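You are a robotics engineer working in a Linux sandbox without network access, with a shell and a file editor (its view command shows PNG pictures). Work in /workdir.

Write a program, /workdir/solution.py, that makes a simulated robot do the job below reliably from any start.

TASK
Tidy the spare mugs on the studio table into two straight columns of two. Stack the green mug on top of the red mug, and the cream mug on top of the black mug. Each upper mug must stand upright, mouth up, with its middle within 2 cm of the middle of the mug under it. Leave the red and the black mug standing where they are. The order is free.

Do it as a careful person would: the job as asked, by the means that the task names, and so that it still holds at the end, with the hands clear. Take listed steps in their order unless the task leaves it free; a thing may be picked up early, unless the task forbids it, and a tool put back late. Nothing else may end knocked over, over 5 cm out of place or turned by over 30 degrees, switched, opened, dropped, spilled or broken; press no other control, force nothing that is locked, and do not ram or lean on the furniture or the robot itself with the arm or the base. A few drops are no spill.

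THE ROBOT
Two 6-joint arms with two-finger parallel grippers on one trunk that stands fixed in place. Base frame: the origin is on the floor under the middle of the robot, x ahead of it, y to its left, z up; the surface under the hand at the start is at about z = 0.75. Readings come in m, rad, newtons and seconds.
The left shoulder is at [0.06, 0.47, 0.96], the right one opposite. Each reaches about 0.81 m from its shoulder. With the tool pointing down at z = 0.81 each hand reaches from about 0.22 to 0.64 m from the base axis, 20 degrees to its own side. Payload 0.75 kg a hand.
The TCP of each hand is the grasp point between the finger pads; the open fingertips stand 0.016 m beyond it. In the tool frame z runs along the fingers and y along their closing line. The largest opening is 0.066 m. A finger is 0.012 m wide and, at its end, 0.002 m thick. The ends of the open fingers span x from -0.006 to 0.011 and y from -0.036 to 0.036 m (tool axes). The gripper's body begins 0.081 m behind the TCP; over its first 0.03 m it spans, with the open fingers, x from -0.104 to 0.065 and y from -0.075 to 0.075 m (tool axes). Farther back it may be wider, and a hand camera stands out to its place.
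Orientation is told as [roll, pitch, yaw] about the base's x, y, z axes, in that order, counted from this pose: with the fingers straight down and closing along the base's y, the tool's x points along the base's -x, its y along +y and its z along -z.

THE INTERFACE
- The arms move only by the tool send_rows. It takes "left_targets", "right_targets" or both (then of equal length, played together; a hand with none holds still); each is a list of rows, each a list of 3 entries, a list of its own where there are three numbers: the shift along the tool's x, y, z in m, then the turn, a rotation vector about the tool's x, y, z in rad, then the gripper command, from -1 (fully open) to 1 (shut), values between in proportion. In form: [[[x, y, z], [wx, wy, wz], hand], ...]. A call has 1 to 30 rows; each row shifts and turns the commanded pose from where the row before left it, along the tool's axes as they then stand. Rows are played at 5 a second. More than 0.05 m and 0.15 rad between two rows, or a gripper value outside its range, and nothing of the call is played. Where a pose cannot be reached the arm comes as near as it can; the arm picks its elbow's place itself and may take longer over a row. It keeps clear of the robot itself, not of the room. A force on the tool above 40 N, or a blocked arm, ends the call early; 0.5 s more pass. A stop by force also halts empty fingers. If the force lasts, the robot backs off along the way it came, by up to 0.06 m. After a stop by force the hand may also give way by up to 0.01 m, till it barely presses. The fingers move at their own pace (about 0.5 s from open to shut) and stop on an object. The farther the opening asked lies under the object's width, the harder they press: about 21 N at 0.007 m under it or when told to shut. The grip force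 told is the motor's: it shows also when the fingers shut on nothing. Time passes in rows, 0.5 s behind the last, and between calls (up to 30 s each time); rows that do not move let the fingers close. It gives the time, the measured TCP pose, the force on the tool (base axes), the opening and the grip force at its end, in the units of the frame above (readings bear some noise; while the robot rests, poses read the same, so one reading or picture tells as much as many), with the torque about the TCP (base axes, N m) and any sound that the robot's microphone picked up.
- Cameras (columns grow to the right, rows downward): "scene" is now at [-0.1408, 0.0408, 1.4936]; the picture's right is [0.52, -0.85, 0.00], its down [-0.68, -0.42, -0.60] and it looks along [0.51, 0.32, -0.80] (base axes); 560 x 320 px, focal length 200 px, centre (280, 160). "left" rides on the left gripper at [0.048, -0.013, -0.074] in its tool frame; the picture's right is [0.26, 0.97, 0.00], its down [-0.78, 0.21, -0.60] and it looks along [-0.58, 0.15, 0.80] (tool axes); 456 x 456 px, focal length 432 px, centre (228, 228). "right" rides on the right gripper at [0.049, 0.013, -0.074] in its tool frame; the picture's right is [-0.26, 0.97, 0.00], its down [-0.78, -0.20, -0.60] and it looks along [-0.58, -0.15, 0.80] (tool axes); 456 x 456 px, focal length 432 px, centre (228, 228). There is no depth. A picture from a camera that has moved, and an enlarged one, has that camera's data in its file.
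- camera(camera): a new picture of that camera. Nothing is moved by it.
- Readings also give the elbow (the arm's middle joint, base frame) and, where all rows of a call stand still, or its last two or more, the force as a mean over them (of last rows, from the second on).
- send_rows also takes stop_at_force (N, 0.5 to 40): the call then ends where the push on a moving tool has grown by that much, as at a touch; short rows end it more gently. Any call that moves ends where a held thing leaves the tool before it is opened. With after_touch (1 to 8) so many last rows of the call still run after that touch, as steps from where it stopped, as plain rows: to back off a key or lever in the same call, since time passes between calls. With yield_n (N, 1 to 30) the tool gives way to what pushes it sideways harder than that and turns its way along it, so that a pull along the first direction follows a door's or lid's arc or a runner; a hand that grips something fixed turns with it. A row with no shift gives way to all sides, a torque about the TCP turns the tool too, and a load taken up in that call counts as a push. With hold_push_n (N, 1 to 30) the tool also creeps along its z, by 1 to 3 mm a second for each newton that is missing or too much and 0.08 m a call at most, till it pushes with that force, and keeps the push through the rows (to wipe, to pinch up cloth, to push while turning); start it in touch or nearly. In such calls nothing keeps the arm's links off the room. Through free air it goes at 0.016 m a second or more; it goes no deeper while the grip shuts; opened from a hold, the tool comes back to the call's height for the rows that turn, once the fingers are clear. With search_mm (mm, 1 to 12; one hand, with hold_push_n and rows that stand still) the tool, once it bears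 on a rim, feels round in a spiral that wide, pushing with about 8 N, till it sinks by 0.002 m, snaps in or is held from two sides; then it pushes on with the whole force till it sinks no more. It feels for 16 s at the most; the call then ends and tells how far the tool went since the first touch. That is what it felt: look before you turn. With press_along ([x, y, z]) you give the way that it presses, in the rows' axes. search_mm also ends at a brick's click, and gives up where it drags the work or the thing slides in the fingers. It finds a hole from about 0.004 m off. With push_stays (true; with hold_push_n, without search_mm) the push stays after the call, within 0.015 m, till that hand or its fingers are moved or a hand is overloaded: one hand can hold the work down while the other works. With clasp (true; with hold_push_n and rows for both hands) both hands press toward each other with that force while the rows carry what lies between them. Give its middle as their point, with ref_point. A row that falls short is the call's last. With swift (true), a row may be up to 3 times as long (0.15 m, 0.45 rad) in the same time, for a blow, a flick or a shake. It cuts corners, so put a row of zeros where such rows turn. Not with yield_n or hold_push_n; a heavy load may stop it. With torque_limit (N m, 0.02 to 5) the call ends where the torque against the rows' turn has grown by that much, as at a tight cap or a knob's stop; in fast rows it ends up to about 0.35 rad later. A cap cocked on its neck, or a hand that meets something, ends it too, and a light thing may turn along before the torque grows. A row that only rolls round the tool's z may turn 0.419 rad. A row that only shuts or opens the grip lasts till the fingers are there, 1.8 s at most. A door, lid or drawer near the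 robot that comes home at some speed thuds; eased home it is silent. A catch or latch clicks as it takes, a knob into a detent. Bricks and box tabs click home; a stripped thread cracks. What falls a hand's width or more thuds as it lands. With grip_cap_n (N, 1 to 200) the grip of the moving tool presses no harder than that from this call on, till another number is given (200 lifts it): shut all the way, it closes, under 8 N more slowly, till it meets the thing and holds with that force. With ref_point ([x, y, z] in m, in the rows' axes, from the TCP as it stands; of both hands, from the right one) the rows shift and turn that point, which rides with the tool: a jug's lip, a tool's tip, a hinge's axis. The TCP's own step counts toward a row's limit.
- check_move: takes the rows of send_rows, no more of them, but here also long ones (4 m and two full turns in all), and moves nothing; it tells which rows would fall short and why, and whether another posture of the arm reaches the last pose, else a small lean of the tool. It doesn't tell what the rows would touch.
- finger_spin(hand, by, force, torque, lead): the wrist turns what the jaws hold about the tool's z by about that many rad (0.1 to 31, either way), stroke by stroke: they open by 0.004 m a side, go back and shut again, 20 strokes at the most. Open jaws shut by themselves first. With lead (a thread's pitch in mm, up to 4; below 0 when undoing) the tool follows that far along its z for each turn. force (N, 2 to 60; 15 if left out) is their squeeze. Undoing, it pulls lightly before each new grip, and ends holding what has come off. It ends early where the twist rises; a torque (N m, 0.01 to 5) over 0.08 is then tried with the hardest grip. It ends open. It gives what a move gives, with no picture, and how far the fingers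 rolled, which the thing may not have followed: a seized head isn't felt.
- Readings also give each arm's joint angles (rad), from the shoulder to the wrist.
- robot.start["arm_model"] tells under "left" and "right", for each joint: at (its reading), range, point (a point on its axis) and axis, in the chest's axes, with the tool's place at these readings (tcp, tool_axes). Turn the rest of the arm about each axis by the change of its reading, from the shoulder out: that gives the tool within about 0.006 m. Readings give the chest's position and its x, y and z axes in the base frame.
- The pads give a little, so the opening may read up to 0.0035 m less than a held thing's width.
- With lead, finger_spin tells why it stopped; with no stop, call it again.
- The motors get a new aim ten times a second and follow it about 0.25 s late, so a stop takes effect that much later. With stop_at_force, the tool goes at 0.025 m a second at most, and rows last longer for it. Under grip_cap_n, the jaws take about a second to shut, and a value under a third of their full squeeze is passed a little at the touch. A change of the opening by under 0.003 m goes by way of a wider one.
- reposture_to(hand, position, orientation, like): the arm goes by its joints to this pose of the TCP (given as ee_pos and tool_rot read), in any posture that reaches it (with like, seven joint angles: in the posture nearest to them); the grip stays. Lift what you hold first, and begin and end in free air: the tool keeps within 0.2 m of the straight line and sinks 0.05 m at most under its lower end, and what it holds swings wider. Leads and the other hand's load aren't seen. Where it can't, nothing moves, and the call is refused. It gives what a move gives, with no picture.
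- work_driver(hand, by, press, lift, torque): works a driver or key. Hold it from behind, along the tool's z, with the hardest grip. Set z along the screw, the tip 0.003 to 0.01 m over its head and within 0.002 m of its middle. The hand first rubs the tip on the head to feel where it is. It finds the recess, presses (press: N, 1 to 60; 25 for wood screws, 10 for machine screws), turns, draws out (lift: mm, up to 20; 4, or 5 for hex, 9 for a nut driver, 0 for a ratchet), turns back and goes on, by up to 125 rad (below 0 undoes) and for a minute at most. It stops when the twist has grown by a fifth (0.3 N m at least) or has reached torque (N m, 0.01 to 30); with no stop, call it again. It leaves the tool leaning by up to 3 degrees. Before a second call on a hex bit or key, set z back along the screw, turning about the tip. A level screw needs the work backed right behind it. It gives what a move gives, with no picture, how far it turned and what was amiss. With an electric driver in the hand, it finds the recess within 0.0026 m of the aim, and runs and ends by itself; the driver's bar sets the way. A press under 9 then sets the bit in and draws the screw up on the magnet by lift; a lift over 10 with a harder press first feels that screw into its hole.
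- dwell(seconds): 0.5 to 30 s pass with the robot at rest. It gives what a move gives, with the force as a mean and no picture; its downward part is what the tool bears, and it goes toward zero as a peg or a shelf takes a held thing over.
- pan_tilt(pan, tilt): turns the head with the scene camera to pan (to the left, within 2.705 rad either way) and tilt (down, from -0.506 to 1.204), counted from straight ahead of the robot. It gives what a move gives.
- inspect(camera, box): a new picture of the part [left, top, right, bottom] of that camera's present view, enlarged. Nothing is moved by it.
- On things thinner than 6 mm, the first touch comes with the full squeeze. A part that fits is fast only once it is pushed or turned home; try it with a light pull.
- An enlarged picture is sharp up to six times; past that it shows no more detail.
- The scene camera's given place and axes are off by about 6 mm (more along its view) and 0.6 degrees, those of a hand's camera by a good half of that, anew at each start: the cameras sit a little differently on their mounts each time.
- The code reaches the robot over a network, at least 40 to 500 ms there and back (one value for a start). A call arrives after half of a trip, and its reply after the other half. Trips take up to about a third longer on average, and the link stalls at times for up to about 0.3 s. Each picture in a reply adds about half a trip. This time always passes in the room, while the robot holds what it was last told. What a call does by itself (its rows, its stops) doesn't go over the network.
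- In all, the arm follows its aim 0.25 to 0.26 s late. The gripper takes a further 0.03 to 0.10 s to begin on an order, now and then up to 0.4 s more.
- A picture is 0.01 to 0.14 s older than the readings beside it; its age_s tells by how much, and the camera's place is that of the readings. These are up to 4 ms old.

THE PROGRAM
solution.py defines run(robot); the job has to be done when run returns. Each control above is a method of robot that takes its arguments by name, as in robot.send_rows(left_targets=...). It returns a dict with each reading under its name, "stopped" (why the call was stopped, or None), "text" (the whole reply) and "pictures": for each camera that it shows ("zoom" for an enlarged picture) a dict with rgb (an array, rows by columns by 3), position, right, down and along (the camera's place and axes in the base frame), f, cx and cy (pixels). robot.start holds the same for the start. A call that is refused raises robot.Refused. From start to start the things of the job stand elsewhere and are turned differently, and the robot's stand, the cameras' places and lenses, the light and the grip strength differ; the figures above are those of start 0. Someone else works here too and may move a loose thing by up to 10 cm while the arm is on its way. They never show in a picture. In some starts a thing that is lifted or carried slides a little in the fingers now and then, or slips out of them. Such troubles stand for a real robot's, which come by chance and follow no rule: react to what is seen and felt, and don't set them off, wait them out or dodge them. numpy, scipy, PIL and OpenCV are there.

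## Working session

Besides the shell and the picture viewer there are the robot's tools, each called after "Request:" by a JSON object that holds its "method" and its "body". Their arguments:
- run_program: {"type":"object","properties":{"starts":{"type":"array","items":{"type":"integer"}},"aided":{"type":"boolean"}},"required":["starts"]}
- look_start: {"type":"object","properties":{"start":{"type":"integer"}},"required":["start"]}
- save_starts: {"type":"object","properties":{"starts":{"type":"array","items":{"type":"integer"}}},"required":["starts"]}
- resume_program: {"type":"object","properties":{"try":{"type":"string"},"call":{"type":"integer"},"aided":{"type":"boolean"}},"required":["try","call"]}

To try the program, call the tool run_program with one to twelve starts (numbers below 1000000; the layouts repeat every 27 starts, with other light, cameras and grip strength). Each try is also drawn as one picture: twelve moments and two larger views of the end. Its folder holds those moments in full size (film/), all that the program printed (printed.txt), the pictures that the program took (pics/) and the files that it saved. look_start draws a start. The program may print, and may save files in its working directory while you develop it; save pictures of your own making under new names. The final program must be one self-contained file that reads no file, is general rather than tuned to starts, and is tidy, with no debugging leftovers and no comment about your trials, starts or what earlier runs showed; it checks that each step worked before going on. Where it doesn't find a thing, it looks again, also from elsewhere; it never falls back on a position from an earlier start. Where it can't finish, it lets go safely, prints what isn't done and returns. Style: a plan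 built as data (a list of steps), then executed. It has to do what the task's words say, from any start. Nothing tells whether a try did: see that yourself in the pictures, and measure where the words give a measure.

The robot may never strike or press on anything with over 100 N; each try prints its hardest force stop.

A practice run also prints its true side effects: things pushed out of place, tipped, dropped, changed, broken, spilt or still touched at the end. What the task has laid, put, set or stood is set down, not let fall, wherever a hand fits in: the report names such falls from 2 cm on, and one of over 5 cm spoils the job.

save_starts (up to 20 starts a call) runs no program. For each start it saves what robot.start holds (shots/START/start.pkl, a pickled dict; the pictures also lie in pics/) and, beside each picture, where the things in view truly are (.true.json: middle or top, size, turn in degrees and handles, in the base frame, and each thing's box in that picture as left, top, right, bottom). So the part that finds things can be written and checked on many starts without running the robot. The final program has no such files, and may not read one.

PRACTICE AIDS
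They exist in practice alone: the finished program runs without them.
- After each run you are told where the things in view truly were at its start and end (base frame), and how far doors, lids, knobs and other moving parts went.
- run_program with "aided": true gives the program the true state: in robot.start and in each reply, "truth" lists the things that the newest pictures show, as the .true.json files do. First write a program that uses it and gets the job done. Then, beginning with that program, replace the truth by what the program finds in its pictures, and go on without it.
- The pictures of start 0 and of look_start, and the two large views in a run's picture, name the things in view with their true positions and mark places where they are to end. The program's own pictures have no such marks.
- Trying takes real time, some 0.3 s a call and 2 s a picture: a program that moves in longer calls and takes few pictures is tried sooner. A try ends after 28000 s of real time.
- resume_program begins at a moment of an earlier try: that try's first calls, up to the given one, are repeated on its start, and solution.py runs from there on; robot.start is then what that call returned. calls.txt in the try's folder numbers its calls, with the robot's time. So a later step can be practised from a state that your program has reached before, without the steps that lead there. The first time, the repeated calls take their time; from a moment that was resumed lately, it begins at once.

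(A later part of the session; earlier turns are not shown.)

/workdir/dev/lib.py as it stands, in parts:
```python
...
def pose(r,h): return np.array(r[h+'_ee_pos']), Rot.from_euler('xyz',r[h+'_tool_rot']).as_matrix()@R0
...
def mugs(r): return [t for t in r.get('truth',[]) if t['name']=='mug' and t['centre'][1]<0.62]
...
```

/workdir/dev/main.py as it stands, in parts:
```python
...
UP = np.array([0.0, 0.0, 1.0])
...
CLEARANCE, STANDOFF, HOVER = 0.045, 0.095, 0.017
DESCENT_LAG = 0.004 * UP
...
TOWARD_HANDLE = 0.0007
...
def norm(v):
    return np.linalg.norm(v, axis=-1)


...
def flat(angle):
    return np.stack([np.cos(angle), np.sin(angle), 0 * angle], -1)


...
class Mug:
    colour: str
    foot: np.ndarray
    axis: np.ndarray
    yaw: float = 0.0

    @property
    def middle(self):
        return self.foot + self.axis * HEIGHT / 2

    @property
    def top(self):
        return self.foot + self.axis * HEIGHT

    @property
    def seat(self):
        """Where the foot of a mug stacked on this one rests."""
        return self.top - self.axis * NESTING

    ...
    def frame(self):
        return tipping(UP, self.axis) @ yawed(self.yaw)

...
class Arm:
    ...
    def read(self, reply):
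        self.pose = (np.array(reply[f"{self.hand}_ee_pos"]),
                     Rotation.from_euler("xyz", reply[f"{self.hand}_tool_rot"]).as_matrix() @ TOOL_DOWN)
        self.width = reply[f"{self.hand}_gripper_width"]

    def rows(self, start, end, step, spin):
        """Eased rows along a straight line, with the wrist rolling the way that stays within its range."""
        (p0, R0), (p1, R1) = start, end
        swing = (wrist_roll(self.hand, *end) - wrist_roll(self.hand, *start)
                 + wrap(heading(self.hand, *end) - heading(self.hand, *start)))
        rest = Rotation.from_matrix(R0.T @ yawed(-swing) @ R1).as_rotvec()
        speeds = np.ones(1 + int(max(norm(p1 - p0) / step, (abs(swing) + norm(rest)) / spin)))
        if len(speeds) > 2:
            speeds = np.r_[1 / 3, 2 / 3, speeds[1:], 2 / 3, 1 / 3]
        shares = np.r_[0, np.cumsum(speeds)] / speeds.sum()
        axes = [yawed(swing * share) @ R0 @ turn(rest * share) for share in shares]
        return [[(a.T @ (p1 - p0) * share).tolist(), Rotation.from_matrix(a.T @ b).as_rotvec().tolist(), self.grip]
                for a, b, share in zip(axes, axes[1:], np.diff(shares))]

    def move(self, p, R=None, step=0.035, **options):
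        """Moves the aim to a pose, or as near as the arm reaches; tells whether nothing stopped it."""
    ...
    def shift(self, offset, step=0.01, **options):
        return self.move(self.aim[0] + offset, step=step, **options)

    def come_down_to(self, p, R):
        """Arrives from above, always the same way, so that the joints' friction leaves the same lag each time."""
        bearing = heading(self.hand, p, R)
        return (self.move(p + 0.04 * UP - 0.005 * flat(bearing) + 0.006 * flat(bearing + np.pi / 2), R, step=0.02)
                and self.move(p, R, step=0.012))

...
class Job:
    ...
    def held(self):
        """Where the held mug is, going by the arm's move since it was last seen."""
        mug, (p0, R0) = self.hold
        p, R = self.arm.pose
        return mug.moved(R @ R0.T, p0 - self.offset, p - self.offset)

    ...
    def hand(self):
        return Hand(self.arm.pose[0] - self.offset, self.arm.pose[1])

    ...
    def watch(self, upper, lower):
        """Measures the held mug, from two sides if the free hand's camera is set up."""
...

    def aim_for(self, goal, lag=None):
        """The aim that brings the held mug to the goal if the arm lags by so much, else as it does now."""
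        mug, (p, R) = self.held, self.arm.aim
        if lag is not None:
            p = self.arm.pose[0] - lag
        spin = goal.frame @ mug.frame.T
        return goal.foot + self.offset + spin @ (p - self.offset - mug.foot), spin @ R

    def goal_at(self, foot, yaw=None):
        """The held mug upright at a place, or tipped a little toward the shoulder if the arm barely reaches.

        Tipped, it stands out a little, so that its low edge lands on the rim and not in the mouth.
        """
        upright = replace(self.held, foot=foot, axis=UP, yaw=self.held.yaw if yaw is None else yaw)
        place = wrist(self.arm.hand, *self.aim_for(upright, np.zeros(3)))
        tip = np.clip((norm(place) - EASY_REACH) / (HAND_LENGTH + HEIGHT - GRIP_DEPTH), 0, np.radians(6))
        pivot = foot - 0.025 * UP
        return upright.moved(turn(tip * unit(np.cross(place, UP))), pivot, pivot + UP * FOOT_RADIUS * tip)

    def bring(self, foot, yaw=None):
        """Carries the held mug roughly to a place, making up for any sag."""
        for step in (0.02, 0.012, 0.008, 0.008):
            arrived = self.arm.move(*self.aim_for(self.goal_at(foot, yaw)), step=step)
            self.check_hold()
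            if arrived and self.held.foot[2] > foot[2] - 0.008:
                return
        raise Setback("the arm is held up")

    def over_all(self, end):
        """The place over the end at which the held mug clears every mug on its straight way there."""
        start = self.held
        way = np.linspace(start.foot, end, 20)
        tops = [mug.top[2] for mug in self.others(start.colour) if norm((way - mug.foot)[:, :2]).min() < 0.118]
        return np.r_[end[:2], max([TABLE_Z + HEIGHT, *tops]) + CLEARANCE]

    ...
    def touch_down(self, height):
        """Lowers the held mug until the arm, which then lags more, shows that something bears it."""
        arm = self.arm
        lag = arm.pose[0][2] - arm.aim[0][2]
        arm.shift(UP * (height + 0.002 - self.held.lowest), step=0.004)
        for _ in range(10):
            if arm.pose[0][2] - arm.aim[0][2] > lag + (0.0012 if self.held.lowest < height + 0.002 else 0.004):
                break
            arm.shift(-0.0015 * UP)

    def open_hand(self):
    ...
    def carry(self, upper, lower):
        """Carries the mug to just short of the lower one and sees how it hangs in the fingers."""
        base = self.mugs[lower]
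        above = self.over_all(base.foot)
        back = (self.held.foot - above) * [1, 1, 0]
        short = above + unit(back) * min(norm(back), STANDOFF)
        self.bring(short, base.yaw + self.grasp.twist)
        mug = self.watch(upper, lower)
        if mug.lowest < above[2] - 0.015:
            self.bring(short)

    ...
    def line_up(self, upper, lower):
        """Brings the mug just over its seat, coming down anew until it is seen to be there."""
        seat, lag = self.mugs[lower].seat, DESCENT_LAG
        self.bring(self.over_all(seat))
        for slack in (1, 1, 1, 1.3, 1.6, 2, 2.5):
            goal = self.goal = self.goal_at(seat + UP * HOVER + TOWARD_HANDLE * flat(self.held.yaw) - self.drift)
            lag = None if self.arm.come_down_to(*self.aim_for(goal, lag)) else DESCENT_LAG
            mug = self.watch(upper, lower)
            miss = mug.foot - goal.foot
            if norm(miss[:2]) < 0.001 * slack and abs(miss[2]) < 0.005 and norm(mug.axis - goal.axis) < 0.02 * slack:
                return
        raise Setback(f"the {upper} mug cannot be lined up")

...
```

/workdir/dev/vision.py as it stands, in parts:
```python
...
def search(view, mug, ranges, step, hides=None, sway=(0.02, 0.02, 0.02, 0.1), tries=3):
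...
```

View /workdir/runs/016_start1016/film.png

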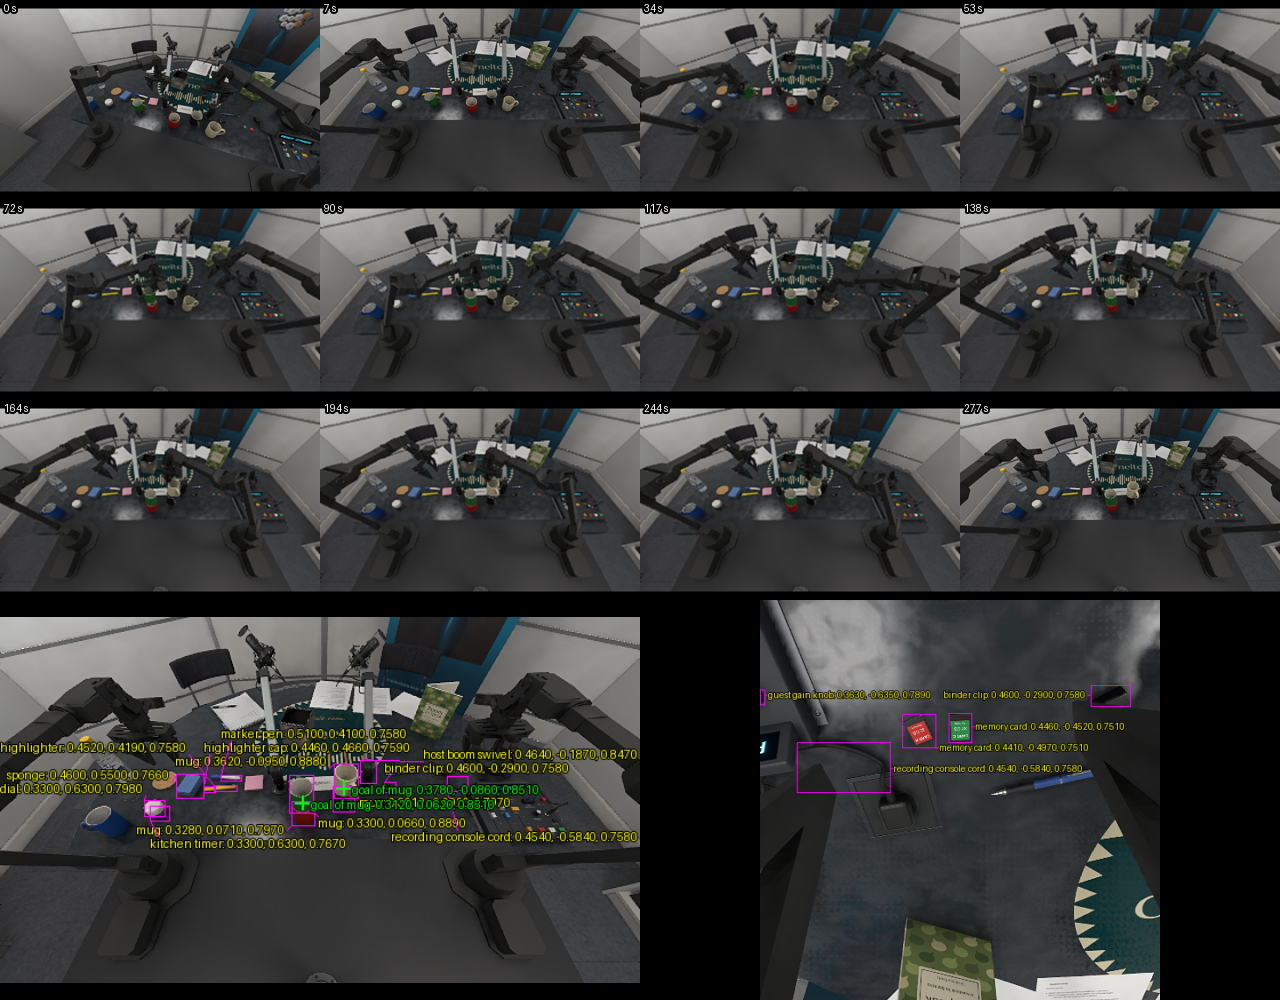

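```bash
cd /workdir/dev; cat > t11.py <<'EOF'
import glob,re,numpy as np
seqs=[]
for f in sorted(glob.glob('/workdir/runs/01[2-7]_*/out.txt')):
    step=None
    for l in open(f):
        if l.startswith('=='):
            step=l.split()[1]
            if step=='line_up': seqs.append([])
        elif step=='line_up' and 'see foot' in l:
            g=lambda k:np.array(re.search(k+r' ?\[([^\]]*)\]',l).group(1).split(),float)
            seqs[-1].append((g('foot'),g('lag'),g('ax')))
print(len(seqs),np.bincount([len(s) for s in seqs]))
for k in (1,2,3,4):
  S=[s for s in seqs if len(s)>k]
  print('k',k,len(S),'foot rms',np.sqrt(np.mean([s[k][0][:2]**2 for s in S])).round(2),'z',np.std([s[k][0][2] for s in S]).round(1))
  for name,fn in [('last',lambda L:L[-1]),('mean2',lambda L:np.mean(L[-2:],0)),('mean3',lambda L:np.mean(L[-3:],0)),('median',lambda L:np.median(L,0)),('.7',lambda L:0.7*L[-1]+.3*np.mean(L[-3:-1] or L,0))]:
    E=np.array([s[k][1]-fn([x[1] for x in s[:k]]) for s in S])
    # what the foot miss would have been with this predictor
    M=np.array([s[k][0][:2]+s[k-1][1][:2]-fn([x[1] for x in s[:k]])[:2] for s in S])
    print('  ',name,np.sqrt(np.mean(E[:,:2]**2)).round(2),np.sqrt(np.mean(E[:,2]**2)).round(2),'miss',np.sqrt(np.mean(M**2)).round(2),np.median(np.linalg.norm(M,axis=1)).round(2))
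EOF
python3 t11.py
```

```text
49 [ 0  7 15 13 10  2  0  2]
k 1 42 foot rms 1.55 z 2.7
   last 0.94 2.94 miss 1.55 1.4
   mean2 0.94 2.94 miss 1.55 1.4
   mean3 0.94 2.94 miss 1.55 1.4
   median 0.94 2.94 miss 1.55 1.4
   .7 0.94 2.94 miss 1.55 1.4
k 2 27 foot rms 1.85 z 3.5
   last 0.82 2.05 miss 1.85 1.13
   mean2 0.6 2.21 miss 1.79 0.98
   mean3 0.6 2.21 miss 1.79 0.98
   median 0.6 2.21 miss 1.79 0.98
   .7 0.64 1.96 miss 1.79 0.9
k 3 14 foot rms 3.03 z 2.7
   last 0.75 2.95 miss 3.03 1.05
   mean2 0.68 3.25 miss 2.97 0.65
   mean3 0.61 3.58 miss 2.97 0.71
   median 0.66 3.58 miss 2.99 0.96
   .7 0.65 3.21 miss 2.99 0.89
k 4 4 foot rms 2.12 z 6.1
   last 1.05 7.56 miss 2.12 1.7
   mean2 0.94 7.72 miss 2.17 1.73
   mean3 0.97 8.06 miss 2.2 1.83
   median 0.9 8.94 miss 2.16 1.72
   .7 0.97 7.56 miss 2.14 1.69
```

```bash
cd /workdir/dev; python3 - <<'EOF'
s=open('main.py').read()
old=s[s.index("        seat, lag = self.mugs[lower].seat, DESCENT_LAG"):s.index("            mug = self.watch(upper, lower)\n            miss = mug.foot - goal.foot")]
new='''        arm, seat, lags = self.arm, self.mugs[lower].seat, []
        self.bring(self.over_all(seat))
        for slack in (1, 1, 1, 1.2, 1.4, 1.6, 1.9, 2.2, 2.6, 3):
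            goal = self.goal = self.goal_at(seat + UP * HOVER + TOWARD_HANDLE * flat(self.held.yaw) - self.drift)
            if arm.come_down_to(*self.aim_for(goal, np.mean(lags[-2:] or [DESCENT_LAG], 0))):
                lags.append(arm.lag)
'''
s=s.replace(old,new)
s=s.replace('''    def rows(self, start, end, step, spin):''','''    @property
    def lag(self):
        return self.pose[0] - self.aim[0]

    def rows(self, start, end, step, spin):''')
old=s[s.index("    def aim_for(self, goal, lag=None):"):s.index("    def goal_at(")]
new='''    def aim_for(self, goal, lag):
        """The aim that brings the held mug to the goal if the arm lags by so much."""
        mug = self.held
        spin = goal.frame @ mug.frame.T
        return goal.foot + self.offset + spin @ (self.hand.p - mug.foot) - lag, spin @ self.arm.aim[1]

'''
s=s.replace(old,new)
s=s.replace("self.arm.move(*self.aim_for(self.goal_at(foot, yaw)), step=step)","self.arm.move(*self.aim_for(self.goal_at(foot, yaw), self.arm.lag), step=step)")
old=s[s.index("        arm = self.arm\n        lag = arm.pose[0][2]"):s.index("                break\n            arm.shift(-0.0015")]
new='''        arm, lag = self.arm, self.arm.lag[2]
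        arm.shift(UP * (height + 0.002 - self.held.lowest), step=0.004)
        for _ in range(10):
            if arm.lag[2] > lag + (0.0012 if self.held.lowest < height + 0.002 else 0.004):
'''
s=s.replace(old,new)
open('main.py','w').write(s)
EOF
diff solution_016.py main.py; python3 -c "import main"
```

```text
553a554,557
>     @property
>     def lag(self):
>         return self.pose[0] - self.aim[0]
> 
723,727c727,729
<     def aim_for(self, goal, lag=None):
<         """The aim that brings the held mug to the goal if the arm lags by so much, else as it does now."""
<         mug, (p, R) = self.held, self.arm.aim
<         if lag is not None:
<             p = self.arm.pose[0] - lag
---
>     def aim_for(self, goal, lag):
>         """The aim that brings the held mug to the goal if the arm lags by so much."""
>         mug = self.held
729c731
<         return goal.foot + self.offset + spin @ (p - self.offset - mug.foot), spin @ R
---
>         return goal.foot + self.offset + spin @ (self.hand.p - mug.foot) - lag, spin @ self.arm.aim[1]
745c747
<             arrived = self.arm.move(*self.aim_for(self.goal_at(foot, yaw)), step=step)
---
>             arrived = self.arm.move(*self.aim_for(self.goal_at(foot, yaw), self.arm.lag), step=step)
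763,764c765
<         arm = self.arm
<         lag = arm.pose[0][2] - arm.aim[0][2]
---
>         arm, lag = self.arm, self.arm.lag[2]
767c768
<             if arm.pose[0][2] - arm.aim[0][2] > lag + (0.0012 if self.held.lowest < height + 0.002 else 0.004):
---
>             if arm.lag[2] > lag + (0.0012 if self.held.lowest < height + 0.002 else 0.004):
807c808,811
<         seen, support = refine([Camera(self.robot, self.arm.hand).wide], expected, (0.004, 0.002, 0.01))
---
>         views, shifts = [Camera(self.robot, self.arm.hand).wide], np.linspace(-0.014, 0.014, 5)
>         fits = [refine(views, replace(expected, foot=expected.foot + shift), (0.005, 0.002, 0.02))
>                 for shift in lattice(shifts, shifts, [0.0])]
>         seen, support = max(fits, key=lambda fit: fit[1])
861c865
<         seat, lag = self.mugs[lower].seat, DESCENT_LAG
---
>         arm, seat, lags = self.arm, self.mugs[lower].seat, []
863c867
<         for slack in (1, 1, 1, 1.3, 1.6, 2, 2.5):
---
>         for slack in (1, 1, 1, 1.2, 1.4, 1.6, 1.9, 2.2, 2.6, 3):
865c869,870
<             lag = None if self.arm.come_down_to(*self.aim_for(goal, lag)) else DESCENT_LAG
---
>             if arm.come_down_to(*self.aim_for(goal, np.mean(lags[-2:] or [DESCENT_LAG], 0))):
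>                 lags.append(arm.lag)
881,882c886,887
<             if (norm((mug.foot - self.goal.foot - self.drift)[:2]) < 0.0016 * slack and abs(mug.lowest - height) < 0.0035
<                     and norm(mug.axis - self.goal.axis) < 0.035 * slack):
---
>             miss, lean = norm((mug.foot - self.goal.foot - self.drift)[:2]), norm(mug.axis - self.goal.axis)
>             if miss < 0.0016 * slack and lean < 0.035 * slack and abs(mug.lowest - height) < 0.0035:
```

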